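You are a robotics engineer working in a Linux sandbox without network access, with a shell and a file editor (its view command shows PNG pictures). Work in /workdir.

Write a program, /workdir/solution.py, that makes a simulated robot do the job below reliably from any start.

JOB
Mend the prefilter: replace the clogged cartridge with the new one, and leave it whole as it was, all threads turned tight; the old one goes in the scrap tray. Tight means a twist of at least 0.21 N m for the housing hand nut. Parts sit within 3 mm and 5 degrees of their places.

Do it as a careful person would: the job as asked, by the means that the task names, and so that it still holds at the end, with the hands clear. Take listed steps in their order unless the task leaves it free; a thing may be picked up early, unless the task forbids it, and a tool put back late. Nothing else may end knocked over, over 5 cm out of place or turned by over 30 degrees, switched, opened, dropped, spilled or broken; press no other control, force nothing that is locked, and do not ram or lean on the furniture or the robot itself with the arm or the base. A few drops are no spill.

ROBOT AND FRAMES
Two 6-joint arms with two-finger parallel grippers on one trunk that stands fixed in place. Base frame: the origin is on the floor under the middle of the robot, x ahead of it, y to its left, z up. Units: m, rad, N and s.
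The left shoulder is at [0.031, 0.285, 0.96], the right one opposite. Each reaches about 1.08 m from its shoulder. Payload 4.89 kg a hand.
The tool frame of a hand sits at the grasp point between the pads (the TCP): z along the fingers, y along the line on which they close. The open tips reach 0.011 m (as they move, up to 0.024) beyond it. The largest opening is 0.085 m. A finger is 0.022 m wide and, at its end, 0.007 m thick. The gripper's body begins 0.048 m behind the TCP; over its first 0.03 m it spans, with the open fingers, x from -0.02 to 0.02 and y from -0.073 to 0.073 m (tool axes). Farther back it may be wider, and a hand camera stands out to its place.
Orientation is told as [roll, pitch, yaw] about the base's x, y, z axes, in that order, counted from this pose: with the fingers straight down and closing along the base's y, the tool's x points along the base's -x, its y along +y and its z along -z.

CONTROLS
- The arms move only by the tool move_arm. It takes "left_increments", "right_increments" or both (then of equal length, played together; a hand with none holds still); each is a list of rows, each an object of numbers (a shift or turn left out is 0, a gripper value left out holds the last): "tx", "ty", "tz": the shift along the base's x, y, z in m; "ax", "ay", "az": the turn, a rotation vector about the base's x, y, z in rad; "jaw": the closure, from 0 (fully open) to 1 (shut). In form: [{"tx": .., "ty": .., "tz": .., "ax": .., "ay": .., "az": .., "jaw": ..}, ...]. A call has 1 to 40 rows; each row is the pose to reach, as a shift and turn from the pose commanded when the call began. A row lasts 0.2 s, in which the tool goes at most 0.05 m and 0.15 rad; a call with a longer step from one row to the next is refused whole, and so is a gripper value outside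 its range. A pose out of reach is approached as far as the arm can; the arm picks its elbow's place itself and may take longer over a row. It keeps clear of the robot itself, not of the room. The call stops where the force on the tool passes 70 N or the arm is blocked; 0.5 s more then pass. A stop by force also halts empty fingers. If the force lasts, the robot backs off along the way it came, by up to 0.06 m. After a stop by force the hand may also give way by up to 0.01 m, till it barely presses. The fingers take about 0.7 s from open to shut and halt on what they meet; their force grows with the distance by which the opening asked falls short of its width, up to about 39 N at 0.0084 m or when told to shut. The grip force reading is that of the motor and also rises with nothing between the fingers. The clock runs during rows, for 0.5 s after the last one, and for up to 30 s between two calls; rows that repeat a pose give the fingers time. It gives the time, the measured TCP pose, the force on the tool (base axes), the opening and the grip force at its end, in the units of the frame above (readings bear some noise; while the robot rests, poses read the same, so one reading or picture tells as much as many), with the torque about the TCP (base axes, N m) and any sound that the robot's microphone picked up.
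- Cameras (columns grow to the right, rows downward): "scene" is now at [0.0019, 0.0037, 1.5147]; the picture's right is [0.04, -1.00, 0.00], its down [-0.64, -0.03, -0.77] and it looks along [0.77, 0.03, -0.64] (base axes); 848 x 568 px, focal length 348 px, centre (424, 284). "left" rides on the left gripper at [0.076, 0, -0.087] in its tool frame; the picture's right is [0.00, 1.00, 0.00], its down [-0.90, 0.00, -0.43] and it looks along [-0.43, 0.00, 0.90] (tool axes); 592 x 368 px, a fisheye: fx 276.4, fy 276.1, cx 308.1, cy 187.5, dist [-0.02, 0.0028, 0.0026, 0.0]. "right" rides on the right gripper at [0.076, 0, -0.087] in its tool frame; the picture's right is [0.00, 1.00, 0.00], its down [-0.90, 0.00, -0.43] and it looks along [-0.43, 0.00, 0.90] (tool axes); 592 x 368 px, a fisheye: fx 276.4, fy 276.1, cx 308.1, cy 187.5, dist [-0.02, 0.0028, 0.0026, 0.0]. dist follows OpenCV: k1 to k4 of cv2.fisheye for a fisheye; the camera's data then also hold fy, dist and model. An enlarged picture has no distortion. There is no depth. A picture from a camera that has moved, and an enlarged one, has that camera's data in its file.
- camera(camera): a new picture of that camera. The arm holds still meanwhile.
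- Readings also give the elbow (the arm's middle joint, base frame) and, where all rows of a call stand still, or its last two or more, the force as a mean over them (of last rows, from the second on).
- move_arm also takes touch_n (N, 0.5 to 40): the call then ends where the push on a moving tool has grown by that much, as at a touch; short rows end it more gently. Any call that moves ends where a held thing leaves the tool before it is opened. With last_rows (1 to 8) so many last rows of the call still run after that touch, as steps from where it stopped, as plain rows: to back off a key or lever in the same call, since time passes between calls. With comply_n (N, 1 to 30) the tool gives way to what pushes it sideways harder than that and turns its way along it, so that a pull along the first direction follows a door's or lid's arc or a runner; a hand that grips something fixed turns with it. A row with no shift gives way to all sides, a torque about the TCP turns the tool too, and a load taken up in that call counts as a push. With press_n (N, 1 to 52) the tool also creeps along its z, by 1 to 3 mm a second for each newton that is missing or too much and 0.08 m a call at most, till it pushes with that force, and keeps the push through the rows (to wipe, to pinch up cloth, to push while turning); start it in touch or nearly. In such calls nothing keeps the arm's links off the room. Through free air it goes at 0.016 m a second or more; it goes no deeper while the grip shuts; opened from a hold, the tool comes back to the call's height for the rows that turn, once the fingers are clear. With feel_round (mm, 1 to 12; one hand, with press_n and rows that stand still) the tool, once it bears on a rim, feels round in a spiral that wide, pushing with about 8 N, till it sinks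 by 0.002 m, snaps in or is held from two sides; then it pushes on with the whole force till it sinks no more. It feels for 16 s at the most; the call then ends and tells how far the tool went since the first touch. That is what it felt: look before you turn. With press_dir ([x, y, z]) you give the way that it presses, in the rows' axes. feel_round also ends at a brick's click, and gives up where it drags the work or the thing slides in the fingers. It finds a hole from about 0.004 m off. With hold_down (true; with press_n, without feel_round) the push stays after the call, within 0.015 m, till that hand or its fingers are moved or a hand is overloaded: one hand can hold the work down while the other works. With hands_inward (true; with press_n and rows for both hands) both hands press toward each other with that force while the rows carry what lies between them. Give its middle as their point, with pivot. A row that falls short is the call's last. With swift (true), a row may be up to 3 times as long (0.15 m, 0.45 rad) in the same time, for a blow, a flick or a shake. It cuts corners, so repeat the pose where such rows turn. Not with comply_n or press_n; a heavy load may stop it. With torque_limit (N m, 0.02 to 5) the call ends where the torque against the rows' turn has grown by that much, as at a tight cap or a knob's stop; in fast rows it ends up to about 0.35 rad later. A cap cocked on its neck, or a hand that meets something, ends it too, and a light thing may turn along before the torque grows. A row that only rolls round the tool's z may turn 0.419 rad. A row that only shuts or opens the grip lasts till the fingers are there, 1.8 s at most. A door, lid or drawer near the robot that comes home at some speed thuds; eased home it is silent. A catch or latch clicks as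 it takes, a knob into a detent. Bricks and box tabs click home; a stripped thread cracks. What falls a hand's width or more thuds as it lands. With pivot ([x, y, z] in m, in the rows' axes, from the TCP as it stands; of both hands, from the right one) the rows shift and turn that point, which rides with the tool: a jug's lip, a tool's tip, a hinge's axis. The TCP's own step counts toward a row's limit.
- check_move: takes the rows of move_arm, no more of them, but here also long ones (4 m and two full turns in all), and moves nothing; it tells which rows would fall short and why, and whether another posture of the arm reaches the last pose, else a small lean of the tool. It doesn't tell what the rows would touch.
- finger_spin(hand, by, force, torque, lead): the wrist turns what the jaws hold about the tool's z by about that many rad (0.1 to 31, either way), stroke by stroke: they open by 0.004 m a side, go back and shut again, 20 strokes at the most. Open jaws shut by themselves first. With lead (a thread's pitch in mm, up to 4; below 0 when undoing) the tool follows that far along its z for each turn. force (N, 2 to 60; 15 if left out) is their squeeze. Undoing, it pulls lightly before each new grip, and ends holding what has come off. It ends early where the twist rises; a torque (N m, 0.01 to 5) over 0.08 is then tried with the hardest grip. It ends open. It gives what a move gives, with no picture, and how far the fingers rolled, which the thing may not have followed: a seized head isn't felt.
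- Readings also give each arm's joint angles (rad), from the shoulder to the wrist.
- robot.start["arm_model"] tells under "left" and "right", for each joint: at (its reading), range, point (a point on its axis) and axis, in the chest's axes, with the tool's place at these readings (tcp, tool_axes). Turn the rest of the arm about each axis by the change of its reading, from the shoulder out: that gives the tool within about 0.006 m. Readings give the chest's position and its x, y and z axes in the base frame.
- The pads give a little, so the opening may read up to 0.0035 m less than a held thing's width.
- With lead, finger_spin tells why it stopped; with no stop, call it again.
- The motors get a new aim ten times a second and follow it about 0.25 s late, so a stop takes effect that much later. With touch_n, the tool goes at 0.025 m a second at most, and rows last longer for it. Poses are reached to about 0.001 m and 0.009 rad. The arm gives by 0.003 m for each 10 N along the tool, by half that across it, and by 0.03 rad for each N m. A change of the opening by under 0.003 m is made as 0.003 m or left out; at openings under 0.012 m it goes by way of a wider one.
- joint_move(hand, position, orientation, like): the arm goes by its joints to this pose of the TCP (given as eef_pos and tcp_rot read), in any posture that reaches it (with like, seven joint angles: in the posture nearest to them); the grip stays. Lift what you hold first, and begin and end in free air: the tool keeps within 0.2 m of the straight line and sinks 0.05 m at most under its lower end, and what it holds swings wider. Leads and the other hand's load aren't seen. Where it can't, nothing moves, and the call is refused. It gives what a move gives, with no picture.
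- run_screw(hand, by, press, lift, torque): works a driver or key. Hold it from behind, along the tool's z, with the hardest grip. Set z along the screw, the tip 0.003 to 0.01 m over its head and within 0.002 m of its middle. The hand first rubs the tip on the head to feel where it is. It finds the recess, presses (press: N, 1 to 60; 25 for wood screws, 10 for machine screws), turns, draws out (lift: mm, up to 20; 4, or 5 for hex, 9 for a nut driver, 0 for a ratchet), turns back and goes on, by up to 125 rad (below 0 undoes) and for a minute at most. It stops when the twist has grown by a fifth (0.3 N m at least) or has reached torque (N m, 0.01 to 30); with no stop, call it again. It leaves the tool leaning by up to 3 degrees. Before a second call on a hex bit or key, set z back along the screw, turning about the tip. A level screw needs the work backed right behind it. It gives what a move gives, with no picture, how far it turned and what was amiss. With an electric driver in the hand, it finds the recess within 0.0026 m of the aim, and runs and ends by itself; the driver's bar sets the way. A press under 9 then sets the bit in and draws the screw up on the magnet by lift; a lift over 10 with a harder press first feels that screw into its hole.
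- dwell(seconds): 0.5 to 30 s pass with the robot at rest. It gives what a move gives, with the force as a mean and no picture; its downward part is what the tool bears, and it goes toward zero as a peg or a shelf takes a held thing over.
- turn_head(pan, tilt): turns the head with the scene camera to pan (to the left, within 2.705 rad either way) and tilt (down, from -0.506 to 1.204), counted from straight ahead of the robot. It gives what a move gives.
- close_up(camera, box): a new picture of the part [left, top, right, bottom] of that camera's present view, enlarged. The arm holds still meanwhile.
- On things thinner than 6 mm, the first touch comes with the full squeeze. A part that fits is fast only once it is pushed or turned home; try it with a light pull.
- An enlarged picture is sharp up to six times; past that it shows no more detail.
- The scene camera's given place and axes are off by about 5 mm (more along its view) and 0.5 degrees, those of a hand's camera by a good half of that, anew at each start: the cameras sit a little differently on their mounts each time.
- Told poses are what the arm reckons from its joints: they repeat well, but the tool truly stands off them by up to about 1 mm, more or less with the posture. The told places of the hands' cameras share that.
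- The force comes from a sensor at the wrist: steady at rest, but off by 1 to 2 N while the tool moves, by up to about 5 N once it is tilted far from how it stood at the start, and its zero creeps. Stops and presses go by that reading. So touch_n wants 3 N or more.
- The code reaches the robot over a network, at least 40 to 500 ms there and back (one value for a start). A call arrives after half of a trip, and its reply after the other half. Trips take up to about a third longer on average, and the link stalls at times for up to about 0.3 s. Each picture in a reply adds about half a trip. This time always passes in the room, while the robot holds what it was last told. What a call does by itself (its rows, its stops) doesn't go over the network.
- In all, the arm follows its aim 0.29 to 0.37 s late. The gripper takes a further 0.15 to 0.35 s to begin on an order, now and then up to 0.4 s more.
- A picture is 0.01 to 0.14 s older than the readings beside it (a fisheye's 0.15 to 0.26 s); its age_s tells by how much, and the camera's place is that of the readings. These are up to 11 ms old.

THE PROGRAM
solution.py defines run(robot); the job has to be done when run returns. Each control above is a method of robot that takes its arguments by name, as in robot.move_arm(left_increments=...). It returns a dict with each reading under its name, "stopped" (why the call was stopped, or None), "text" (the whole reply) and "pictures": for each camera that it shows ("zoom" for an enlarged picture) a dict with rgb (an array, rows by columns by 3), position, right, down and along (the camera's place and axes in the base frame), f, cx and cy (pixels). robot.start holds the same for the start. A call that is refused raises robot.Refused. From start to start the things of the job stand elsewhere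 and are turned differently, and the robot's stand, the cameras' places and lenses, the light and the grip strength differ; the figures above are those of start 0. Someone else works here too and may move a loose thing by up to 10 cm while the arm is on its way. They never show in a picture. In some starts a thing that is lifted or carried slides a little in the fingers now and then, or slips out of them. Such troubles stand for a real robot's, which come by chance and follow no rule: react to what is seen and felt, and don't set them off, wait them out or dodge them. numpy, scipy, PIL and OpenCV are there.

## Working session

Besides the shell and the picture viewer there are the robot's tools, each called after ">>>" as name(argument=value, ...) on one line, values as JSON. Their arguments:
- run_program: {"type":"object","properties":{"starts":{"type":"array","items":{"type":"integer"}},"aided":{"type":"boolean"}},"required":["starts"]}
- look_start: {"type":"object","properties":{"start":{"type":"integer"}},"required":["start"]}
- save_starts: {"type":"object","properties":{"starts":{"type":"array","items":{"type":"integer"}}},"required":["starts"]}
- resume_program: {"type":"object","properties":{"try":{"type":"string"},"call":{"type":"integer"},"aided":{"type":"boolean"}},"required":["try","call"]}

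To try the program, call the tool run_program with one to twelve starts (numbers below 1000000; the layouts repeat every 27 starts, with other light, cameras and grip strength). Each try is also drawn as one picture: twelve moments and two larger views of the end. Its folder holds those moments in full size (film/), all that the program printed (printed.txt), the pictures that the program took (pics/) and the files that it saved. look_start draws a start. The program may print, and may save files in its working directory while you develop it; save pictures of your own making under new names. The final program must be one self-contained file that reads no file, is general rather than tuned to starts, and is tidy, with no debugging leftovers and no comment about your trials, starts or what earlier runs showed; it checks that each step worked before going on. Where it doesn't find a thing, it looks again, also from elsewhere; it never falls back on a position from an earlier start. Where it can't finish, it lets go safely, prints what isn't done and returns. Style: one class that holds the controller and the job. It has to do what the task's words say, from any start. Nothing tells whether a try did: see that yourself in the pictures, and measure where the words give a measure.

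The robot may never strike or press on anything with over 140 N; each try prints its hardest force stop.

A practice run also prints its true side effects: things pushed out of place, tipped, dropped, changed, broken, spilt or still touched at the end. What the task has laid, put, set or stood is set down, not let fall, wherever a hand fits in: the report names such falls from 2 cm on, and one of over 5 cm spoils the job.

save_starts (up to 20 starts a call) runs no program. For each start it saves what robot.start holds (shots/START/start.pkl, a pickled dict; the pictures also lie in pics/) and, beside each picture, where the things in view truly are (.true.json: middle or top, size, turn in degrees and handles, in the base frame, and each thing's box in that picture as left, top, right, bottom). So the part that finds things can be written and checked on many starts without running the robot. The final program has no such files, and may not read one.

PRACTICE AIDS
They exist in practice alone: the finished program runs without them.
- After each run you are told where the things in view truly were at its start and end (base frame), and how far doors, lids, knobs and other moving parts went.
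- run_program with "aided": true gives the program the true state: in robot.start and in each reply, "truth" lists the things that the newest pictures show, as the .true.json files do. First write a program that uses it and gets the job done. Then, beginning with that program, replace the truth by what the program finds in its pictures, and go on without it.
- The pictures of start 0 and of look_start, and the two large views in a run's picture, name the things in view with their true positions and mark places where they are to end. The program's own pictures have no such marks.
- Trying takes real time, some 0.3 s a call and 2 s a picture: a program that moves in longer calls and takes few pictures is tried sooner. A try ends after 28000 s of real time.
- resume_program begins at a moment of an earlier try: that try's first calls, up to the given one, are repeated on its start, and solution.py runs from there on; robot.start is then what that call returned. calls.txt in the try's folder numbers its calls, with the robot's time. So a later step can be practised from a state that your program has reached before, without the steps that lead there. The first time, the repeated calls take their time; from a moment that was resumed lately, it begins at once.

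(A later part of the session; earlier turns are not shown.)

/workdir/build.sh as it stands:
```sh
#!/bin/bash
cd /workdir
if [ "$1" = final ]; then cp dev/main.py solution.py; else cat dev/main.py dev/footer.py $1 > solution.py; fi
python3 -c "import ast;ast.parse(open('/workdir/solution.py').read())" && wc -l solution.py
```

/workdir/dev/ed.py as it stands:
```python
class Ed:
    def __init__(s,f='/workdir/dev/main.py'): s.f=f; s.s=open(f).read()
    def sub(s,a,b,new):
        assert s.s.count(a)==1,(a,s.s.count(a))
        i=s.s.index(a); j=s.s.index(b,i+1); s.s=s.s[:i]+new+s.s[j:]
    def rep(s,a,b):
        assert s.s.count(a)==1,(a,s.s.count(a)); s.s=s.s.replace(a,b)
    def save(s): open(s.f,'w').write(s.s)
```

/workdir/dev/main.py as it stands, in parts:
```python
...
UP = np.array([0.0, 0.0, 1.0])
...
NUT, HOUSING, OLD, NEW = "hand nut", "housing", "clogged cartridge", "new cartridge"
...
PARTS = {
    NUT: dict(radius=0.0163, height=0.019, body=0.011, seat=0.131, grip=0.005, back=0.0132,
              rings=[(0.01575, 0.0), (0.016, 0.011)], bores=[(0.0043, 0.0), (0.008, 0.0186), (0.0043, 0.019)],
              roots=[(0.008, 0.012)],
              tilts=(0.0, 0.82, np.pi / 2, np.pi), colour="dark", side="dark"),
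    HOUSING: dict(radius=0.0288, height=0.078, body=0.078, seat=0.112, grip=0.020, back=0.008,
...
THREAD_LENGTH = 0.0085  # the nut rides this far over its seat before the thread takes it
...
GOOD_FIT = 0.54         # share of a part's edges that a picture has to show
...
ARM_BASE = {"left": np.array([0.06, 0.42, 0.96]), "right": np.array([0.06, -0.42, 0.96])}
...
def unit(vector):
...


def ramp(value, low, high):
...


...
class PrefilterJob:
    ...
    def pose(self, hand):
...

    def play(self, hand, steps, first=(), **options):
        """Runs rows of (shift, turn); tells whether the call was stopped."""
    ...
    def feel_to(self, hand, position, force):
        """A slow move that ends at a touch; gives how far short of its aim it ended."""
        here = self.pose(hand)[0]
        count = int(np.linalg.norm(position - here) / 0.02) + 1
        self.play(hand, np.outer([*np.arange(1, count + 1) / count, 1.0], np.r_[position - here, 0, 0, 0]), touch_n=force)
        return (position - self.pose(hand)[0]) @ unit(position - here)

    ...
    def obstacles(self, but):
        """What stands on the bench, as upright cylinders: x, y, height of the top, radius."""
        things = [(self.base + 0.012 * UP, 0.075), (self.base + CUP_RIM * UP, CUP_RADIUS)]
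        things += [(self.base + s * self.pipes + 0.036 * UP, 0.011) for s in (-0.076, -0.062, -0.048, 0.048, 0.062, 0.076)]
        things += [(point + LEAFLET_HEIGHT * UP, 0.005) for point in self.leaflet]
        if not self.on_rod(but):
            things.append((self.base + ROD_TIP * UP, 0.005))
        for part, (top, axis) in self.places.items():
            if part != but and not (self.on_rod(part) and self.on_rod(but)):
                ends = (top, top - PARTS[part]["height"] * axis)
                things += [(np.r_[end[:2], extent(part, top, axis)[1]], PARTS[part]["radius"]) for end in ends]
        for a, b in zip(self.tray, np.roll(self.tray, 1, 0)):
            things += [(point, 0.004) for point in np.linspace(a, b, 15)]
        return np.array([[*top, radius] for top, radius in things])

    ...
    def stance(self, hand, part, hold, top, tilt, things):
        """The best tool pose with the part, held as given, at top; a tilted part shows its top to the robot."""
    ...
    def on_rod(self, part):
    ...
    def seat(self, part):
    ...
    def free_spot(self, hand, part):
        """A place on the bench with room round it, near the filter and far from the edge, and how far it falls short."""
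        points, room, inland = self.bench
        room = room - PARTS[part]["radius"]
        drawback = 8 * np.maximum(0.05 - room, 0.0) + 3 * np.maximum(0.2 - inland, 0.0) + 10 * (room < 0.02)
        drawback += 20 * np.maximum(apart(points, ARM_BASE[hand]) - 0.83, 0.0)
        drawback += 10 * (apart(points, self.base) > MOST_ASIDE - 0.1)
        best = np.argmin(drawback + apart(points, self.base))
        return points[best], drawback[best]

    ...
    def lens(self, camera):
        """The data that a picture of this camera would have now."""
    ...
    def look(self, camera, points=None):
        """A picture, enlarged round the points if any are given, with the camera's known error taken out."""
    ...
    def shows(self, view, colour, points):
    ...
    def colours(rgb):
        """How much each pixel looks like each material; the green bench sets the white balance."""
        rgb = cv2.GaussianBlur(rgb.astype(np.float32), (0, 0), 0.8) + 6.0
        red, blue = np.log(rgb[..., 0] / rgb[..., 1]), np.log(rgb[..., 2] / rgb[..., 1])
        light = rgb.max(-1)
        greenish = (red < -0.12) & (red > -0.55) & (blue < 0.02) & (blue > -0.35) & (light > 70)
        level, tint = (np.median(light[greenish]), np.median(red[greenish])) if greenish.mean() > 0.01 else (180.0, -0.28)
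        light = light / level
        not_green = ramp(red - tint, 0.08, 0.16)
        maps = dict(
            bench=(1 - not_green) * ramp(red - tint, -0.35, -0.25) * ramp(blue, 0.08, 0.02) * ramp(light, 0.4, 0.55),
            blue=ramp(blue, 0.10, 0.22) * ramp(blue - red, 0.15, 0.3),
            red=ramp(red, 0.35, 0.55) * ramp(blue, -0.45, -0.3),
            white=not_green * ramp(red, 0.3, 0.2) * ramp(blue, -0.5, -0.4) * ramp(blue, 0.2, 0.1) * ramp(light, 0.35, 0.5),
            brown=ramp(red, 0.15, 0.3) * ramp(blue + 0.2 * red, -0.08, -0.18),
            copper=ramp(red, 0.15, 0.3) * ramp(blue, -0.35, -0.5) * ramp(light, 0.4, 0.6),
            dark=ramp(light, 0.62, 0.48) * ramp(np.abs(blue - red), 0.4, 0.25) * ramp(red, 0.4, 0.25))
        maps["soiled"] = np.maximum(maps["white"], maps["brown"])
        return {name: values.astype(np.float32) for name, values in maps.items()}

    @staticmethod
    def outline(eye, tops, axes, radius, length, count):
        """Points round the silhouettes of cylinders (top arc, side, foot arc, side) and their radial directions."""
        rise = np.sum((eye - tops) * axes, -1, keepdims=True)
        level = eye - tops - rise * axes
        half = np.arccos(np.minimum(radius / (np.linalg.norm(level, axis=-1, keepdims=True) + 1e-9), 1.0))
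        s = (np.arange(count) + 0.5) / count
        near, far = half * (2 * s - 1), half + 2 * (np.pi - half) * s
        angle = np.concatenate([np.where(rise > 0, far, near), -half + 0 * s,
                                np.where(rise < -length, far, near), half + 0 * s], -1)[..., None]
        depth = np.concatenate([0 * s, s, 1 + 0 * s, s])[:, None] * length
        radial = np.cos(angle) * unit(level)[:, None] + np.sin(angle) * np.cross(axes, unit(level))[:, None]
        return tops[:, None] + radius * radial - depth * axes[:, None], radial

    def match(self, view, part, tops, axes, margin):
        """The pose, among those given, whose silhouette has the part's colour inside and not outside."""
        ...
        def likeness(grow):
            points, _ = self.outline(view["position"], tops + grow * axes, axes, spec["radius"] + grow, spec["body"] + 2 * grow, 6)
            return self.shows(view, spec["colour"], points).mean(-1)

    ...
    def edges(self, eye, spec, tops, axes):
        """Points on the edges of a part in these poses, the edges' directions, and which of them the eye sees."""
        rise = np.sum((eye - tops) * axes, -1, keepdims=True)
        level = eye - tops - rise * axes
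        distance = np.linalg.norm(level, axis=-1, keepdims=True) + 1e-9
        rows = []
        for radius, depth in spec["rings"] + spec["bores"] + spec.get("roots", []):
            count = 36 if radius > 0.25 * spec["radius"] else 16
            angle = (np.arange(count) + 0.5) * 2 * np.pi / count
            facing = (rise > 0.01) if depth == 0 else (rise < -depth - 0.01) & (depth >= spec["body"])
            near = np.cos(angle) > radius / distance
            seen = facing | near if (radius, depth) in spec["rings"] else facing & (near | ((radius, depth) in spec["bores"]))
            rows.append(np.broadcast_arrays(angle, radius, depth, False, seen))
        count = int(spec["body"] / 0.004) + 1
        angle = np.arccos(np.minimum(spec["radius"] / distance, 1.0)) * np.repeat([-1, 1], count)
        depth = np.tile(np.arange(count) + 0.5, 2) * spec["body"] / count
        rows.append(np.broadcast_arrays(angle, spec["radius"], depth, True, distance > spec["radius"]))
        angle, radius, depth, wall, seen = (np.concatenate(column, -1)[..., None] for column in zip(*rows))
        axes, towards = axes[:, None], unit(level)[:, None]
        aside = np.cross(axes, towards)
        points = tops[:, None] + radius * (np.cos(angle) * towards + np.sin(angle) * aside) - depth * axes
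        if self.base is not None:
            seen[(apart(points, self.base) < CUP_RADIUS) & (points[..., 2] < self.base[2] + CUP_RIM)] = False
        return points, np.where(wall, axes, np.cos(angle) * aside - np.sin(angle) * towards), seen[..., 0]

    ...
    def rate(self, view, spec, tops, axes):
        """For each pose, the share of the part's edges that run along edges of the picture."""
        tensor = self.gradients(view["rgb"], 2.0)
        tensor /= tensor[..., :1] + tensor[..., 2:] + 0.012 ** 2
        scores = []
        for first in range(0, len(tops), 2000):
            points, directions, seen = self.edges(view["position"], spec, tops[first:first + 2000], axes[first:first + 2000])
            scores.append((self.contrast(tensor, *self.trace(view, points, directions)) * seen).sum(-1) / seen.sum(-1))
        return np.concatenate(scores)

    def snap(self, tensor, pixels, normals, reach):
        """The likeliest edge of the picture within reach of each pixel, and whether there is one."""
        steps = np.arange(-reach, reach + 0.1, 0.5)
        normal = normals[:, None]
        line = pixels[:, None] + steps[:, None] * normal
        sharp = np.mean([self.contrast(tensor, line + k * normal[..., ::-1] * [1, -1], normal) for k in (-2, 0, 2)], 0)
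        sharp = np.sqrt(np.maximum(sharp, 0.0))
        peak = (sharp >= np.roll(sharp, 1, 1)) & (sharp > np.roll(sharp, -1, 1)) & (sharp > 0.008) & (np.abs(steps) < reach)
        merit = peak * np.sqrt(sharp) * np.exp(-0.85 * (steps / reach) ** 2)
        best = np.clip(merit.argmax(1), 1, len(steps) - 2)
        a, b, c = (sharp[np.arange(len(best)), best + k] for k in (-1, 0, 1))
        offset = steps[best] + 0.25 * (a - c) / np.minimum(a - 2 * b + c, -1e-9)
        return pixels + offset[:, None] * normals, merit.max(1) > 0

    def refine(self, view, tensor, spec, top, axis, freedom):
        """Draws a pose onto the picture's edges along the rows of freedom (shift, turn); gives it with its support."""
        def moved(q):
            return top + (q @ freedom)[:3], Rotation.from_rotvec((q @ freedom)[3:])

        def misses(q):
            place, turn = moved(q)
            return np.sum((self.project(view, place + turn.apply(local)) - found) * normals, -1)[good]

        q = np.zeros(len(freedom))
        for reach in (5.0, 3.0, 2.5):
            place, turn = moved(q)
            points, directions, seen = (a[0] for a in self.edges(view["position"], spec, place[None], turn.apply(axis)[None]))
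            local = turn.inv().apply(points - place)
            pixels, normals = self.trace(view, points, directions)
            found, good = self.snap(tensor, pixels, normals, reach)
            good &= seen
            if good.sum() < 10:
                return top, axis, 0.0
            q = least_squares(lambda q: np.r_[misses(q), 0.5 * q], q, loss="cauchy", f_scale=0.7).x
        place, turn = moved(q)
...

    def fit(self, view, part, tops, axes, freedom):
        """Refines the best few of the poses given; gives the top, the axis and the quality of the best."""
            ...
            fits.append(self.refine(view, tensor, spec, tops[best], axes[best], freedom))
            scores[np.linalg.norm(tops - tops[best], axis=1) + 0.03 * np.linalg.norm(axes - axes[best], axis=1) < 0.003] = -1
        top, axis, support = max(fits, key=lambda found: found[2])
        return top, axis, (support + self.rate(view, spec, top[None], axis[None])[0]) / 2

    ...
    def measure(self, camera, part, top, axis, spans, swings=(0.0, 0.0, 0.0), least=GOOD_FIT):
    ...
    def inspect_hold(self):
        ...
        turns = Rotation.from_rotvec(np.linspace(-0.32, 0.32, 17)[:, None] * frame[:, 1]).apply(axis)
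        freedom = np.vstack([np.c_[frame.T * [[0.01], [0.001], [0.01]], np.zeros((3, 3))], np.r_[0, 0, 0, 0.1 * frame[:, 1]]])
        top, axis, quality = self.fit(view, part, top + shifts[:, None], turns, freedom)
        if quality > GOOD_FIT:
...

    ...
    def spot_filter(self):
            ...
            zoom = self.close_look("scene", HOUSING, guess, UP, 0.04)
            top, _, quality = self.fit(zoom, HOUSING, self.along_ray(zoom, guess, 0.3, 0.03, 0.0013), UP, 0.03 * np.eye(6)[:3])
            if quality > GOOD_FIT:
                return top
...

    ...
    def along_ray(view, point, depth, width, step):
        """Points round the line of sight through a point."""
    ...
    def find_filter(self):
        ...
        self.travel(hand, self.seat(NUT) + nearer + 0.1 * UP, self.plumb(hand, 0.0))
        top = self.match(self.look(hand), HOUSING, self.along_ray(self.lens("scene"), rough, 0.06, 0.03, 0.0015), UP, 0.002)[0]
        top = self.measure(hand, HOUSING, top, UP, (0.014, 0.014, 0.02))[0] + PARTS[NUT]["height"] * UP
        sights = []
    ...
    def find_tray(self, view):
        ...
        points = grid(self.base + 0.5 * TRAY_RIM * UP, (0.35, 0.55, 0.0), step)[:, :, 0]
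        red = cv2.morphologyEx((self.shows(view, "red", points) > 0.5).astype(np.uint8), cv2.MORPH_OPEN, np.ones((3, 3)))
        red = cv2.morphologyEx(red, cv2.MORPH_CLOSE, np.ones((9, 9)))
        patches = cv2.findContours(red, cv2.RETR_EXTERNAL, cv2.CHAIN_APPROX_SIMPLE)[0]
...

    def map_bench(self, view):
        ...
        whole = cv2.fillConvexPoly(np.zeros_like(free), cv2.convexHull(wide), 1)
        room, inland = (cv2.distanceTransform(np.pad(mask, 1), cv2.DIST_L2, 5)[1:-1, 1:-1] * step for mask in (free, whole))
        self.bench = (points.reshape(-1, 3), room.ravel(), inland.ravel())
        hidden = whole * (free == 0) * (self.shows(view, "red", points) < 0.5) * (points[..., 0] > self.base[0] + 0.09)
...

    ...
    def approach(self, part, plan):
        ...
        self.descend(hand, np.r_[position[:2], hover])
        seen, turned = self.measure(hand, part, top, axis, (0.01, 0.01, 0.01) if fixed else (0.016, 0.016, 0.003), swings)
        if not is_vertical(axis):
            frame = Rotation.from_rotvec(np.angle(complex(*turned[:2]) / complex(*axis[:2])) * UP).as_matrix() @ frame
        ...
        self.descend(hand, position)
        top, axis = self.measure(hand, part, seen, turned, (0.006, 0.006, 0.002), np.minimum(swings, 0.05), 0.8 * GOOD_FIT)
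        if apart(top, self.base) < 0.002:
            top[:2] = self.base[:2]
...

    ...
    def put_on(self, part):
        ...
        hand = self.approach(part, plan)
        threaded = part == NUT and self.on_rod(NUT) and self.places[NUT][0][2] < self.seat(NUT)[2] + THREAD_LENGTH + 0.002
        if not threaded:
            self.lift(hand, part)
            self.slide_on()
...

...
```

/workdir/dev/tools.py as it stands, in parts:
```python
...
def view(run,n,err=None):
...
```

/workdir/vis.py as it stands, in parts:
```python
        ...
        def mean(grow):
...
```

```bash
cd /workdir && python3 - <<'E'
import sys; sys.path.insert(0,'dev')
from ed import Ed
e=Ed()
e.rep('''        self.play(hand, np.outer([*np.arange(1, count + 1) / count, 1.0], np.r_[position - here, 0, 0, 0]), touch_n=force)
''','''        share = [*np.arange(1, count + 1) / count, 1.0]
        self.play(hand, np.outer(share, np.r_[position - here, 0, 0, 0]), touch_n=force)
''')
e.rep('''        things += [(self.base + s * self.pipes + 0.036 * UP, 0.011) for s in (-0.076, -0.062, -0.048, 0.048, 0.062, 0.076)]
''','''        for way in (self.pipes, -self.pipes):
            things += [(self.base + along * way + 0.036 * UP, 0.011) for along in (0.048, 0.062, 0.076)]
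''')
e.rep('''"""A place on the bench with room round it, near the filter and far from the edge, and how far it falls short."""''',
      '''"""A roomy place on the bench, near the filter and far from the edge, and how far it falls short of that."""''')
e.rep('''        level, tint = (np.median(light[greenish]), np.median(red[greenish])) if greenish.mean() > 0.01 else (180.0, -0.28)
''','''        level, tint = 180.0, -0.28
        if greenish.mean() > 0.01:
            level, tint = np.median(light[greenish]), np.median(red[greenish])
''')
e.rep('''        not_green = ramp(red - tint, 0.08, 0.16)
''','''        not_green = ramp(red - tint, 0.08, 0.16)
        pale = ramp(red, 0.3, 0.2) * ramp(blue, -0.5, -0.4) * ramp(blue, 0.2, 0.1)
''')
e.rep('''white=not_green * ramp(red, 0.3, 0.2) * ramp(blue, -0.5, -0.4) * ramp(blue, 0.2, 0.1) * ramp(light, 0.35, 0.5),''',
      '''white=not_green * pale * ramp(light, 0.35, 0.5),''')
e.rep('''            points, _ = self.outline(view["position"], tops + grow * axes, axes, spec["radius"] + grow, spec["body"] + 2 * grow, 6)
''','''            radius, length = spec["radius"] + grow, spec["body"] + 2 * grow
            points = self.outline(view["position"], tops + grow * axes, axes, radius, length)
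''')
e.rep('''    def outline(eye, tops, axes, radius, length, count):
        """Points round the silhouettes of cylinders (top arc, side, foot arc, side) and their radial directions."""
''','''    def outline(eye, tops, axes, radius, length):
        """Points round the silhouettes of cylinders: top arc, side, foot arc, side."""
''')
e.rep('''        s = (np.arange(count) + 0.5) / count
        near, far''','''        s = (np.arange(6) + 0.5) / 6
        near, far''')
e.rep('''depth * axes[:, None], radial
''','''depth * axes[:, None]
''')
e.rep('''            seen = facing | near if (radius, depth) in spec["rings"] else facing & (near | ((radius, depth) in spec["bores"]))
''','''            if (radius, depth) in spec["rings"]:
                seen = facing | near
            else:
                seen = facing & (near | ((radius, depth) in spec["bores"]))
''')
e.rep('''            points, directions, seen = self.edges(view["position"], spec, tops[first:first + 2000], axes[first:first + 2000])
''','''            batch = slice(first, first + 2000)
            points, directions, seen = self.edges(view["position"], spec, tops[batch], axes[batch])
''')
e.rep('''        peak = (sharp >= np.roll(sharp, 1, 1)) & (sharp > np.roll(sharp, -1, 1)) & (sharp > 0.008) & (np.abs(steps) < reach)
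''','''        peak = (sharp >= np.roll(sharp, 1, 1)) & (sharp > np.roll(sharp, -1, 1))
        peak &= (sharp > 0.008) & (np.abs(steps) < reach)
''')
e.rep('''            points, directions, seen = (a[0] for a in self.edges(view["position"], spec, place[None], turn.apply(axis)[None]))
''','''            edges = self.edges(view["position"], spec, place[None], turn.apply(axis)[None])
            points, directions, seen = (array[0] for array in edges)
''')
e.rep('''            scores[np.linalg.norm(tops - tops[best], axis=1) + 0.03 * np.linalg.norm(axes - axes[best], axis=1) < 0.003] = -1
''','''            unlike = np.linalg.norm(tops - tops[best], axis=1) + 0.03 * np.linalg.norm(axes - axes[best], axis=1)
            scores[unlike < 0.003] = -1
''')
e.rep('''        freedom = np.vstack([np.c_[frame.T * [[0.01], [0.001], [0.01]], np.zeros((3, 3))], np.r_[0, 0, 0, 0.1 * frame[:, 1]]])
''','''        freedom = np.zeros((4, 6))
        freedom[:3, :3], freedom[3, 3:] = frame.T * [[0.01], [0.001], [0.01]], 0.1 * frame[:, 1]
''')
e.rep('''            top, _, quality = self.fit(zoom, HOUSING, self.along_ray(zoom, guess, 0.3, 0.03, 0.0013), UP, 0.03 * np.eye(6)[:3])
''','''            nearby = self.along_ray(zoom, guess, 0.3, 0.03, 0.0013)
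            top, _, quality = self.fit(zoom, HOUSING, nearby, UP, 0.03 * np.eye(6)[:3])
''')
e.rep('''        top = self.match(self.look(hand), HOUSING, self.along_ray(self.lens("scene"), rough, 0.06, 0.03, 0.0015), UP, 0.002)[0]
''','''        nearby = self.along_ray(self.lens("scene"), rough, 0.06, 0.03, 0.0015)
        top = self.match(self.look(hand), HOUSING, nearby, UP, 0.002)[0]
''')
e.rep('''        red = cv2.morphologyEx((self.shows(view, "red", points) > 0.5).astype(np.uint8), cv2.MORPH_OPEN, np.ones((3, 3)))
''','''        red = (self.shows(view, "red", points) > 0.5).astype(np.uint8)
        red = cv2.morphologyEx(red, cv2.MORPH_OPEN, np.ones((3, 3)))
''')
e.rep('''        room, inland = (cv2.distanceTransform(np.pad(mask, 1), cv2.DIST_L2, 5)[1:-1, 1:-1] * step for mask in (free, whole))
''','''        room, inland = (step * cv2.distanceTransform(np.pad(mask, 1), cv2.DIST_L2, 5)[1:-1, 1:-1]
                        for mask in (free, whole))
''')
e.rep('''        seen, turned = self.measure(hand, part, top, axis, (0.01, 0.01, 0.01) if fixed else (0.016, 0.016, 0.003), swings)
''','''        spans = (0.01, 0.01, 0.01) if fixed else (0.016, 0.016, 0.003)
        seen, turned = self.measure(hand, part, top, axis, spans, swings)
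''')
e.rep('''        top, axis = self.measure(hand, part, seen, turned, (0.006, 0.006, 0.002), np.minimum(swings, 0.05), 0.8 * GOOD_FIT)
''','''        swings = np.minimum(swings, 0.05)
        top, axis = self.measure(hand, part, seen, turned, (0.006, 0.006, 0.002), swings, 0.8 * GOOD_FIT)
''')
e.rep('''        threaded = part == NUT and self.on_rod(NUT) and self.places[NUT][0][2] < self.seat(NUT)[2] + THREAD_LENGTH + 0.002
        if not threaded:
''','''        over_seat = self.places[part][0][2] - self.seat(part)[2]
        threaded = part == NUT and self.on_rod(NUT) and over_seat < THREAD_LENGTH + 0.002
        if not threaded:
''')
e.save()
E
awk 'length>120 {print FILENAME": "FNR": "length}' dev/main.py; grep -n "outline(" dev/*.py | grep -v main_v | cut -c1-120; ./build.sh; time python3 dev/t_seq.py 0 | tail -5
```

```text
dev/main.py:413:    def outline(eye, tops, axes, radius, length):
dev/main.py:440:            points = self.outline(view["position"], tops + grow * axes, axes, radius, length)
1167 solution.py
18 ('r', 0.31, -0.0) [0.02, -0.16] ('r', 0.31, 0.08) [0.04, -0.36] ('l', -0.42, 0.16) ('r', -0.0, -0.0) ('r', -0.21, 0.08) ('r', 0.1, -0.0)
20 ('r', 0.31, -0.0) [0.0, -0.26] ('r', 0.31, 0.08) [0.04, -0.34] ('l', -0.42, 0.16) ('r', 0.1, -0.0) ('r', -0.1, 0.08) ('r', -0.0, -0.0)
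22 ('r', 0.31, -0.0) [0.04, -0.14] ('r', 0.31, -0.0) [0.11, -0.2] ('l', -0.42, -0.0) ('r', 0.1, -0.0) ('r', -0.0, -0.0) ('r', 0.1, -0.0)
24 ('r', 0.31, -0.0) [0.04, -0.24] ('r', 0.31, -0.0) [0.08, -0.32] ('l', -0.42, -0.0) ('r', 0.21, -0.0) ('r', -0.1, -0.0) ('r', -0.0, -0.0)
26 ('r', 0.31, -0.0) [0.03, -0.15] ('r', 0.31, -0.0) [0.02, -0.35] ('l', -0.42, -0.0) ('r', -0.0, -0.0) ('r', -0.1, -0.0) ('r', 0.21, -0.0)
real	3m18.180s
user	3m10.358s
sys	0m7.352s
```

>>> run_program(starts=[112,113,114,115,116,117,118,119,120,121,122,123])

```text
start 112: the program ran to its end; ended at 597 s after 235 calls; force stops 0; side effects: none; picture: runs/030_start112/film.png
truly, at the start (base frame, m): new cartridge middle [0.853, -0.268, 0.772], turned 123.0 degrees; filter housing middle [0.75, -0.06, 0.813], turned -90.0 degrees; housing hand nut middle [0.75, -0.06, 0.861], turned -90.0 degrees; scrap tray inside top [0.733, 0.195, 0.744], turned 37.0 degrees; scrap tray middle [0.733, 0.195, 0.755], turned -53.0 degrees
truly, at the end (base frame, m): new cartridge middle [0.75, -0.06, 0.806], turned 137.0 degrees; filter housing middle [0.75, -0.06, 0.813], turned -89.0 degrees; housing hand nut middle [0.75, -0.06, 0.861], turned 110.0 degrees; clogged cartridge middle [0.735, 0.194, 0.776], turned -74.0 degrees; scrap tray inside top [0.733, 0.195, 0.744], turned 37.0 degrees

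start 113: the program ran to its end; ended at 522 s after 235 calls; force stops 0; side effects: none; picture: runs/030_start113/film.png
truly, at the start (base frame, m): new cartridge middle [0.759, 0.202, 0.772], turned 114.0 degrees; filter housing middle [0.85, 0.09, 0.813], turned -90.0 degrees; housing hand nut middle [0.85, 0.09, 0.861], turned -90.0 degrees; scrap tray inside top [0.812, 0.357, 0.744], turned -29.0 degrees; scrap tray middle [0.812, 0.357, 0.755], turned -119.0 degrees
truly, at the end (base frame, m): new cartridge middle [0.85, 0.09, 0.806], turned 156.0 degrees; filter housing middle [0.85, 0.09, 0.813], turned -114.0 degrees; housing hand nut middle [0.85, 0.09, 0.861], turned 105.0 degrees; clogged cartridge middle [0.816, 0.358, 0.776], turned -72.0 degrees; scrap tray inside top [0.812, 0.357, 0.744], turned -29.0 degrees

start 114: the program ran to its end; ended at 574 s after 233 calls; force stops 0; side effects: none; picture: runs/030_start114/film.png
truly, at the start (base frame, m): new cartridge middle [0.635, -0.037, 0.772], turned 38.0 degrees; filter housing middle [0.75, -0.01, 0.813], turned -90.0 degrees; housing hand nut middle [0.75, -0.01, 0.861], turned -90.0 degrees; scrap tray inside top [0.748, 0.191, 0.744], turned -8.0 degrees; scrap tray middle [0.748, 0.191, 0.755], turned -98.0 degrees
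truly, at the end (base frame, m): new cartridge middle [0.75, -0.01, 0.806], turned 37.0 degrees; filter housing middle [0.751, -0.01, 0.813], turned -90.0 degrees; housing hand nut middle [0.75, -0.01, 0.861], turned 120.0 degrees; clogged cartridge middle [0.752, 0.194, 0.776], turned -73.0 degrees; scrap tray inside top [0.748, 0.191, 0.744], turned -8.0 degrees

start 115: the program ran to its end; ended at 653 s after 240 calls; force stops 0; side effects: none; picture: runs/030_start115/film.png
truly, at the start (base frame, m): new cartridge middle [0.768, -0.201, 0.772], turned -41.0 degrees; filter housing middle [0.75, -0.06, 0.813], turned -90.0 degrees; housing hand nut middle [0.75, -0.06, 0.861], turned -90.0 degrees; scrap tray inside top [0.743, 0.18, 0.744], turned -32.0 degrees; scrap tray middle [0.743, 0.18, 0.755], turned -122.0 degrees
truly, at the end (base frame, m): new cartridge middle [0.751, -0.06, 0.806], turned -28.0 degrees; filter housing middle [0.75, -0.059, 0.813], turned -89.0 degrees; housing hand nut middle [0.75, -0.06, 0.861], turned 116.0 degrees; clogged cartridge middle [0.745, 0.18, 0.776], turned -73.0 degrees; scrap tray inside top [0.743, 0.18, 0.744], turned -32.0 degrees

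start 116: the program ran to its end; ended at 552 s after 237 calls; force stops 0; side effects: none; picture: runs/030_start116/film.png
truly, at the start (base frame, m): new cartridge middle [0.716, -0.097, 0.772], turned 122.0 degrees; filter housing middle [0.8, 0.04, 0.813], turned -90.0 degrees; housing hand nut middle [0.8, 0.04, 0.861], turned -90.0 degrees; scrap tray inside top [0.831, 0.29, 0.744], turned 8.0 degrees
truly, at the end (base frame, m): new cartridge middle [0.8, 0.04, 0.806], turned 133.0 degrees; filter housing middle [0.801, 0.04, 0.813], turned -92.0 degrees; housing hand nut middle [0.8, 0.04, 0.861], turned 122.0 degrees; clogged cartridge middle [0.835, 0.295, 0.776], turned -72.0 degrees; scrap tray inside top [0.831, 0.29, 0.744], turned 8.0 degrees

start 117: the program ran to its end; ended at 593 s after 237 calls; force stops 0; side effects: none; picture: runs/030_start117/film.png
truly, at the start (base frame, m): new cartridge middle [0.808, -0.11, 0.772], turned 34.0 degrees; filter housing middle [0.85, 0.04, 0.813], turned -90.0 degrees; housing hand nut middle [0.85, 0.04, 0.861], turned -90.0 degrees; scrap tray inside top [0.816, 0.192, 0.744], turned 16.0 degrees; scrap tray middle [0.816, 0.192, 0.755], turned -74.0 degrees
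truly, at the end (base frame, m): new cartridge middle [0.85, 0.04, 0.806], turned 47.0 degrees; filter housing middle [0.85, 0.04, 0.813], turned -91.0 degrees; housing hand nut middle [0.85, 0.04, 0.861], turned 96.0 degrees; clogged cartridge middle [0.819, 0.19, 0.776], turned -78.0 degrees; scrap tray inside top [0.816, 0.192, 0.744], turned 16.0 degrees

start 118: the program ran to its end; ended at 647 s after 287 calls; force stops 0; side effects: none; picture: runs/030_start118/film.png
truly, at the start (base frame, m): new cartridge middle [0.713, -0.21, 0.772], turned 43.0 degrees; filter housing middle [0.8, -0.11, 0.813], turned -90.0 degrees; housing hand nut middle [0.8, -0.11, 0.861], turned -90.0 degrees; scrap tray inside top [0.782, 0.143, 0.744], turned -5.0 degrees; scrap tray middle [0.782, 0.143, 0.755], turned -95.0 degrees
truly, at the end (base frame, m): new cartridge middle [0.8, -0.11, 0.806], turned 42.0 degrees; filter housing middle [0.8, -0.11, 0.813], turned -91.0 degrees; housing hand nut middle [0.8, -0.11, 0.861], turned 110.0 degrees; clogged cartridge middle [0.784, 0.147, 0.765], turned 78.0 degrees; scrap tray inside top [0.782, 0.143, 0.744], turned -5.0 degrees
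#123 Could not yet put the clogged cartridge in the scrap tray: the clogged cartridge has slipped out of the fingers
#174 Could not yet fit the new cartridge: the right camera does not find the new cartridge where it should be

start 119: the program ran to its end; ended at 566 s after 239 calls; force stops 0; side effects: none; picture: runs/030_start119/film.png
truly, at the start (base frame, m): new cartridge middle [0.725, -0.097, 0.772], turned 163.0 degrees; filter housing middle [0.8, 0.04, 0.813], turned -90.0 degrees; housing hand nut middle [0.8, 0.04, 0.861], turned -90.0 degrees; scrap tray inside top [0.76, 0.211, 0.744], turned 21.0 degrees; scrap tray middle [0.76, 0.211, 0.755], turned -69.0 degrees
truly, at the end (base frame, m): new cartridge middle [0.8, 0.04, 0.806], turned 175.0 degrees; filter housing middle [0.8, 0.04, 0.813], turned -90.0 degrees; housing hand nut middle [0.8, 0.04, 0.861], turned 105.0 degrees; clogged cartridge middle [0.766, 0.213, 0.776], turned -78.0 degrees; scrap tray inside top [0.76, 0.211, 0.744], turned 21.0 degrees

start 120: the program ran to its end; ended at 546 s after 233 calls; force stops 0; side effects: none; picture: runs/030_start120/film.png
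truly, at the start (base frame, m): new cartridge middle [0.835, -0.255, 0.772], turned -156.0 degrees; filter housing middle [0.8, -0.06, 0.813], turned -90.0 degrees; housing hand nut middle [0.8, -0.06, 0.861], turned -90.0 degrees; scrap tray inside top [0.811, 0.125, 0.744], turned 19.0 degrees
truly, at the end (base frame, m): new cartridge middle [0.8, -0.06, 0.806], turned -138.0 degrees; filter housing middle [0.801, -0.06, 0.813], turned -90.0 degrees; housing hand nut middle [0.8, -0.06, 0.861], turned 136.0 degrees; clogged cartridge middle [0.813, 0.125, 0.776], turned -83.0 degrees; scrap tray inside top [0.811, 0.125, 0.744], turned 19.0 degrees

start 121: the program ran to its end; ended at 612 s after 240 calls; force stops 0; side effects: none; picture: runs/030_start121/film.png
truly, at the start (base frame, m): new cartridge middle [0.832, -0.042, 0.772], turned 168.0 degrees; filter housing middle [0.85, 0.09, 0.813], turned -90.0 degrees; housing hand nut middle [0.85, 0.09, 0.861], turned -90.0 degrees; scrap tray inside top [0.827, 0.328, 0.744], turned 13.0 degrees
truly, at the end (base frame, m): new cartridge middle [0.85, 0.09, 0.806], turned -151.0 degrees; filter housing middle [0.851, 0.09, 0.813], turned -89.0 degrees; housing hand nut middle [0.85, 0.09, 0.861], turned 112.0 degrees; clogged cartridge middle [0.832, 0.33, 0.776], turned -73.0 degrees; scrap tray inside top [0.827, 0.328, 0.744], turned 13.0 degrees

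start 122: the program ran to its end; ended at 526 s after 238 calls; force stops 0; side effects: none; picture: runs/030_start122/film.png
truly, at the start (base frame, m): new cartridge middle [0.705, -0.239, 0.772], turned -37.0 degrees; filter housing middle [0.8, -0.11, 0.813], turned -90.0 degrees; housing hand nut middle [0.8, -0.11, 0.861], turned -90.0 degrees; scrap tray inside top [0.804, 0.079, 0.744], turned -26.0 degrees; scrap tray middle [0.804, 0.079, 0.755], turned -116.0 degrees
truly, at the end (base frame, m): new cartridge middle [0.8, -0.11, 0.806], turned -31.0 degrees; filter housing middle [0.801, -0.11, 0.813], turned -91.0 degrees; housing hand nut middle [0.8, -0.11, 0.861], turned 109.0 degrees; clogged cartridge middle [0.807, 0.08, 0.776], turned -78.0 degrees; scrap tray inside top [0.804, 0.079, 0.744], turned -26.0 degrees

start 123: the program ran to its end; ended at 554 s after 240 calls; force stops 0; side effects: none; picture: runs/030_start123/film.png
truly, at the start (base frame, m): new cartridge middle [0.752, -0.152, 0.772], turned 68.0 degrees; filter housing middle [0.8, -0.01, 0.813], turned -90.0 degrees; housing hand nut middle [0.8, -0.01, 0.861], turned -90.0 degrees; scrap tray inside top [0.872, 0.15, 0.744], turned -12.0 degrees
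truly, at the end (base frame, m): new cartridge middle [0.8, -0.01, 0.806], turned 74.0 degrees; filter housing middle [0.8, -0.009, 0.813], turned -90.0 degrees; housing hand nut middle [0.8, -0.01, 0.861], turned 42.0 degrees; clogged cartridge middle [0.876, 0.152, 0.776], turned -78.0 degrees; scrap tray inside top [0.872, 0.15, 0.744], turned -12.0 degrees
```

```bash
cd /workdir && ls runs | tail -3 && grep -n "lift>set_jaws\|release>set_jaws\|Done\|Could" runs/030_start113/log.txt | cut -c1-190; for d in runs/030_*; do echo $d $(grep -c "rose to the torque" $d/log.txt) $(grep -c "^Done" $d/log.txt) $(grep -c "feel_round\|slide_on>play" $d/log.txt); done
```

```text
030_start121
030_start122
030_start123
28:Done: find the filter
44:Done: check the second hand's camera
101:#76 172.7 set_down>release>set_jaws L p[0.7683,-0.0082,0.7672] r[0.005,0.0,-0.417] F[0.5,-1.0,-0.2] Tz0.02 w0.0503
105:Done: undo the hand nut
130:#93 199.4 take_off>lift>set_jaws L p[0.8502,0.09,0.8413] r[0.002,-0.005,-0.204] F[-0.6,-0.5,-0.5] Tz0.02 w0.0568
139:#101 218.2 set_down>release>set_jaws L p[0.7515,0.1232,0.8071] r[0.0,0.004,-0.632] F[0.0,-1.2,-0.9] Tz0.03 w0.0762
143:Done: take the housing off
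172:#119 244.6 scrap>lift>set_jaws L p[0.8504,0.0905,0.8302] r[-0.005,-0.002,-0.204] F[-0.7,-0.6,-0.9] Tz0.03 w0.0425
181:#127 266.1 set_down>release>set_jaws L p[0.8168,0.3575,0.8003] r[0.002,0.005,0.101] F[0.2,-0.7,-0.7] Tz0.01 w0.0615
202:Done: put the clogged cartridge in the scrap tray
232:#149 294.7 put_on>lift>set_jaws L p[0.7602,0.2021,0.796] r[0.002,0.0,-0.941] F[0.2,-0.7,-1.3] Tz0.0 w0.0432
241:#157 314.1 slide_on>release>set_jaws L p[0.851,0.0897,0.8298] r[-0.002,-0.004,-0.208] F[-0.3,-1.0,-0.5] Tz0.03 w0.0612
245:Done: fit the new cartridge
272:#174 340.9 put_on>lift>set_jaws L p[0.7514,0.1234,0.807] r[-0.002,0.002,-0.214] F[0.1,-0.5,-0.5] Tz0.03 w0.0568
282:#183 360.9 slide_on>release>set_jaws L p[0.8505,0.0898,0.8411] r[-0.002,0.005,-0.206] F[0.1,0.0,-1.1] Tz0.03 w0.0755
286:Done: put the housing back
309:#199 388.5 put_on>lift>set_jaws L p[0.7696,-0.008,0.7693] r[-0.002,-0.002,-0.419] F[0.3,-0.6,1.5] Tz0.01 w0.032
317:#206 402.1 slide_on>release>set_jaws L p[0.8508,0.09,0.8888] r[0.0,0.004,-0.206] F[0.2,-0.5,-0.6] Tz0.01 w0.0507
346:Done: screw the hand nut tight
349:Done: take the hands clear
runs/030_start112 2 9 0
runs/030_start113 2 9 0
runs/030_start114 2 9 0
runs/030_start115 2 9 0
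runs/030_start116 2 9 0
runs/030_start117 2 9 0
runs/030_start118 2 9 0
runs/030_start119 2 9 0
runs/030_start120 2 9 0
runs/030_start121 2 9 0
runs/030_start122 2 9 0
runs/030_start123 2 9 0
```

View /workdir/runs/030_start113/film.png

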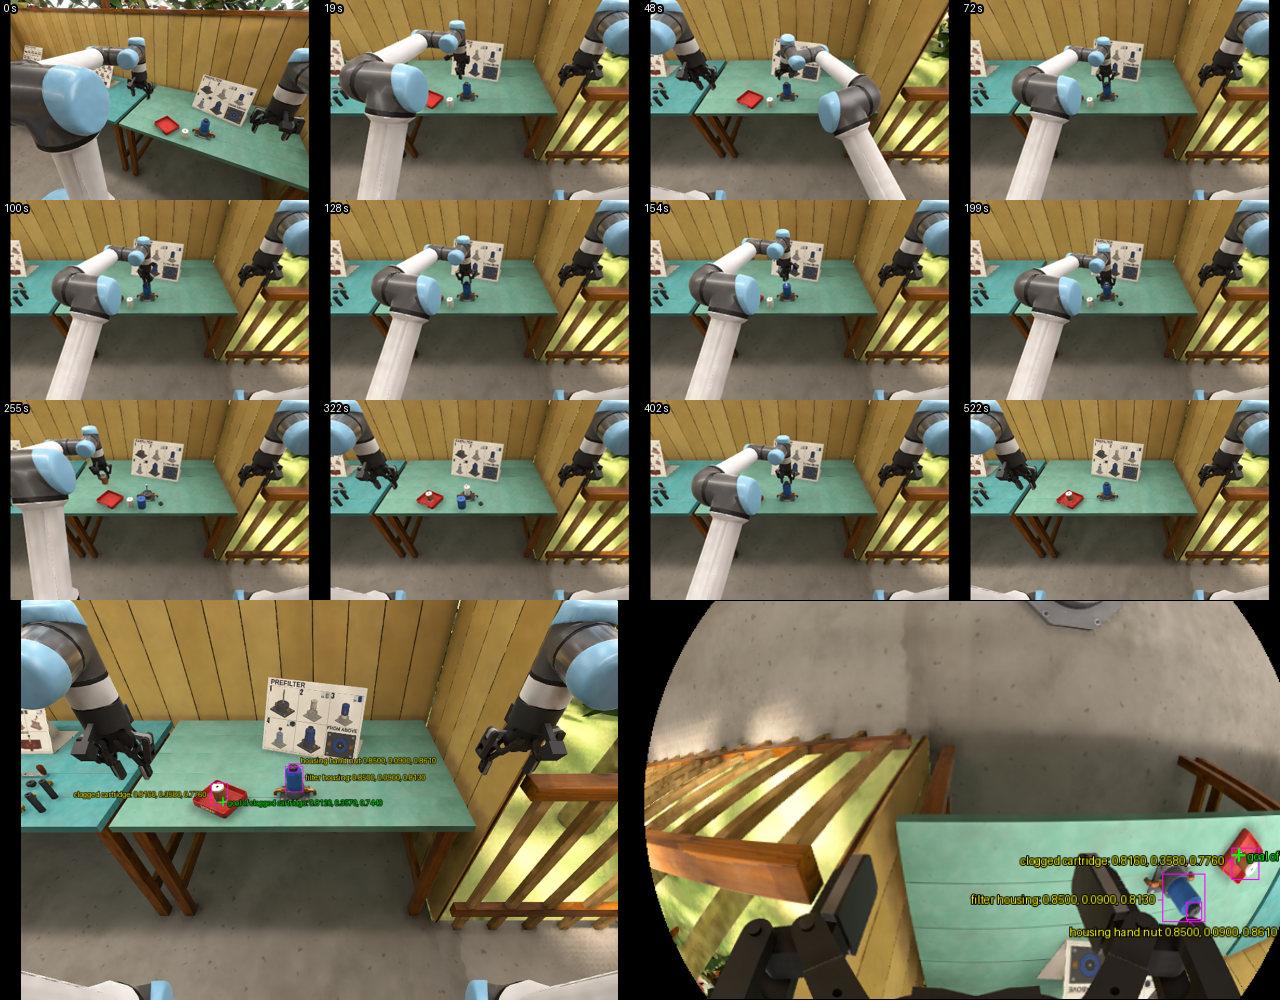

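View /workdir/runs/030_start118/film.png

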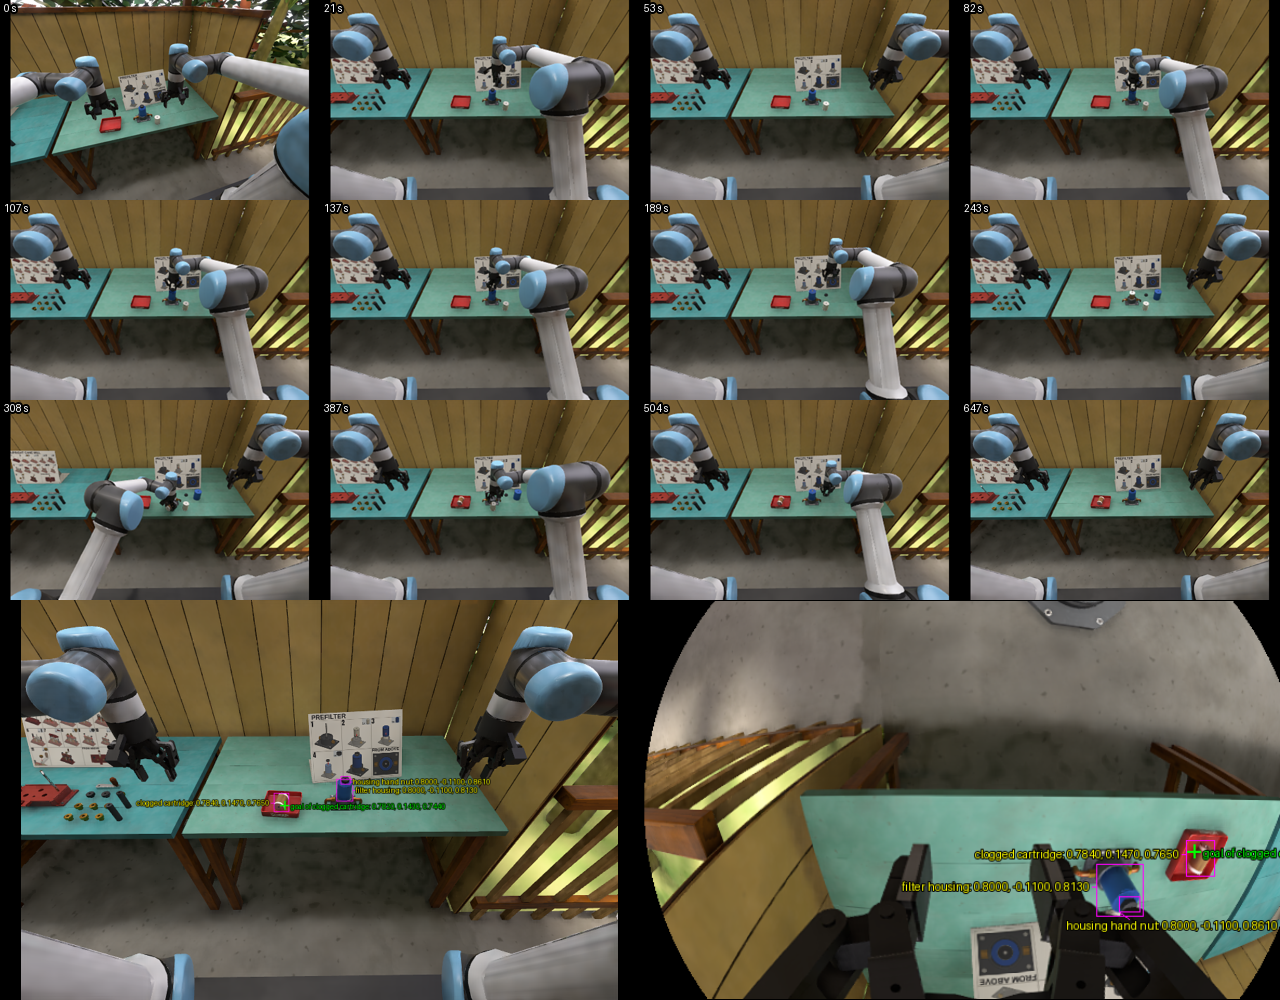

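```bash
cd /workdir && cp dev/main.py dev/main_v7.py && python3 - <<'E'
import sys; sys.path.insert(0,'dev')
from ed import Ed
e=Ed()
e.rep('''def is_vertical(axis):''','''def yaw_of(frame):
    return np.arctan2(-frame[0, 1], frame[1, 1])


def is_vertical(axis):''')
e.rep('''        yaws = [np.arctan2(-axes[0, 1], axes[1, 1]) for axes in (now, frame)]
''','''        yaws = yaw_of(now), yaw_of(frame)
''')
e.rep('''        self.upset = set() ''','''        self.swivel = 0.0       # how far the housing has been turned about its axis
        self.upset = set() ''')
e.rep('''    def stance(self, hand, part, hold, top, tilt, things):
''','''    def stance(self, hand, part, hold, top, tilt, things, wanted_yaw=None):
''')
e.rep('''            poses.append((8 * (np.sin(tilt) + level @ unit(top - ARM_BASE[hand])),
                          top + 0.5 * PARTS[part]["body"] * level - frame @ point, frame))
''','''            cost = 8 * (np.sin(tilt) + level @ unit(top - ARM_BASE[hand]))
            if wanted_yaw is not None:
                cost += 6 * abs(np.sin((yaw_of(frame) - wanted_yaw) / 2))
            poses.append((cost, top + 0.5 * PARTS[part]["body"] * level - frame @ point, frame))
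''')
e.rep('''        """Carries the held part until it hangs gap short of its place."""
        hand, part, point, axis = self.held
        self.places[part] = (top, UP)
        _, position, frame = self.stance(hand, part, (point, axis), top, tilt, self.obstacles(part))
        if position is None:
            raise RuntimeError(f"the {hand} hand cannot take the {part} to its place")
''','''        """Carries the held part until it hangs gap short of its place; the housing goes back as it was turned."""
        hand, part, point, axis = self.held
        self.places[part] = (top, UP)
        yaw = yaw_of(self.pose(hand)[1])
        as_found = yaw - self.swivel if part == HOUSING and part not in self.upset and self.on_rod(part) else None
        _, position, frame = self.stance(hand, part, (point, axis), top, tilt, self.obstacles(part), as_found)
        if position is None:
            raise RuntimeError(f"the {hand} hand cannot take the {part} to its place")
        if part == HOUSING:
            self.swivel += yaw_of(frame) - yaw
''')
e.save()
E
awk 'length>120 {print FILENAME": "FNR": "length}' dev/main.py; ./build.sh; grep -n "Could not" -B6 -A3 runs/030_start118/log.txt | cut -c1-230
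```

```text
1178 solution.py
171-     fit clogged cartridge [0.8005, -0.1108, 0.8372] axis [0.0, 0.0] q 0.72 moved [1.2, -0.7, -1.2] 
172-#119 262.8 scrap>approach>go L p[0.7989,-0.1095,0.827] r[-0.003,-0.155,-0.523] F[0.4,0.0,0.5] Tz-0.02 w0.0612
173-#120 264.8 scrap>lift>set_jaws L p[0.7989,-0.1094,0.8271] r[-0.003,-0.155,-0.523] F[0.6,0.5,0.6] Tz-0.03 w0.0432
174-#121 266.4 scrap>lift>feel_to L p[0.7982,-0.1093,0.8415] r[-0.003,-0.154,-0.523] F[0.6,-0.4,-1.1] Tz-0.04 w0.0432
175-#122 269.4 lift>rise>go L p[0.7989,-0.1093,0.9482] r[-0.003,-0.154,-0.523] F[0.6,-0.8,-0.7] Tz-0.01 w0.0432
176-#123 272.6 carry>travel>go L p[0.7896,0.0457,0.9475] r[-0.006,-0.161,-0.335] F[0.9,-0.7,0.4] Tz0.0 w0.0197 STOP stopped in row 13 (left hand): the held thing left the tool; the commanded pose is now the ['heard: thud,thud']
177:Could not yet put the clogged cartridge in the scrap tray: the clogged cartridge has slipped out of the fingers
178-#124 276.6 rest>travel>go L p[0.5095,0.3898,1.1198] r[0.003,-0.002,-0.002] F[0.7,-0.8,0.9] Tz0.0 w0.0
179-#125  viewpoints>overview>look close_up {'camera': 'scene','box': [246,234,691,365]}
180-     tray True [0.784, 0.146, 0.77] [0.141, 0.142] None pipes [0.03, -1.0, 0.0]
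--
309-     match clogged cartridge [0.7877, 0.154, 0.744] [0.0, 0.0, -1.0] score 0.23 
310-#171 356.4 put_on>approach>set_jaws R p[0.5102,-0.3908,1.1194] r[0.004,-0.002,-0.004] F[-1.0,-0.5,-0.7] Tz0.01 w0.0617
311-#172 359.6 approach>travel>go R p[0.7133,-0.2107,0.9228] r[-0.002,0.0,0.103] F[0.1,-0.6,0.0] Tz0.01 w0.0617
312-#173 363.8 approach>descend>feel_to R p[0.7136,-0.2109,0.8444] r[-0.002,0.0,0.103] F[-1.3,0.0,0.1] Tz0.03 w0.0617
313-#174  inspect>close_look>look close_up {'camera': 'right','box': [215,103,393,280]}
314-     fit new cartridge [0.7135, -0.2069, 0.8065] axis [0.0, 0.0] q 0.24 moved [-0.0, 4.0, 2.5] 
315:Could not yet fit the new cartridge: the right camera does not find the new cartridge where it should be
316-#175 366.8 travel>rise>go R p[0.7138,-0.2111,0.9224] r[-0.002,0.0,0.103] F[-0.7,-0.1,-1.0] Tz-0.01 w0.0619
317-#176 370.0 rest>travel>go R p[0.5101,-0.3901,1.1201] r[0.004,0.003,0.003] F[-0.2,0.5,-0.6] Tz0.01 w0.0617
318-#177  viewpoints>overview>look close_up {'camera': 'scene','box': [246,234,691,365]}
```

```bash
cd /workdir && sed -n 318,345p runs/030_start118/log.txt | grep "fit new" | cut -c1-160
```

```text
     fit new cartridge [0.7115, -0.1137, 0.804] axis [0.0, 0.0] q 0.68 moved [-1.2, -0.6, -0.0] 
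```

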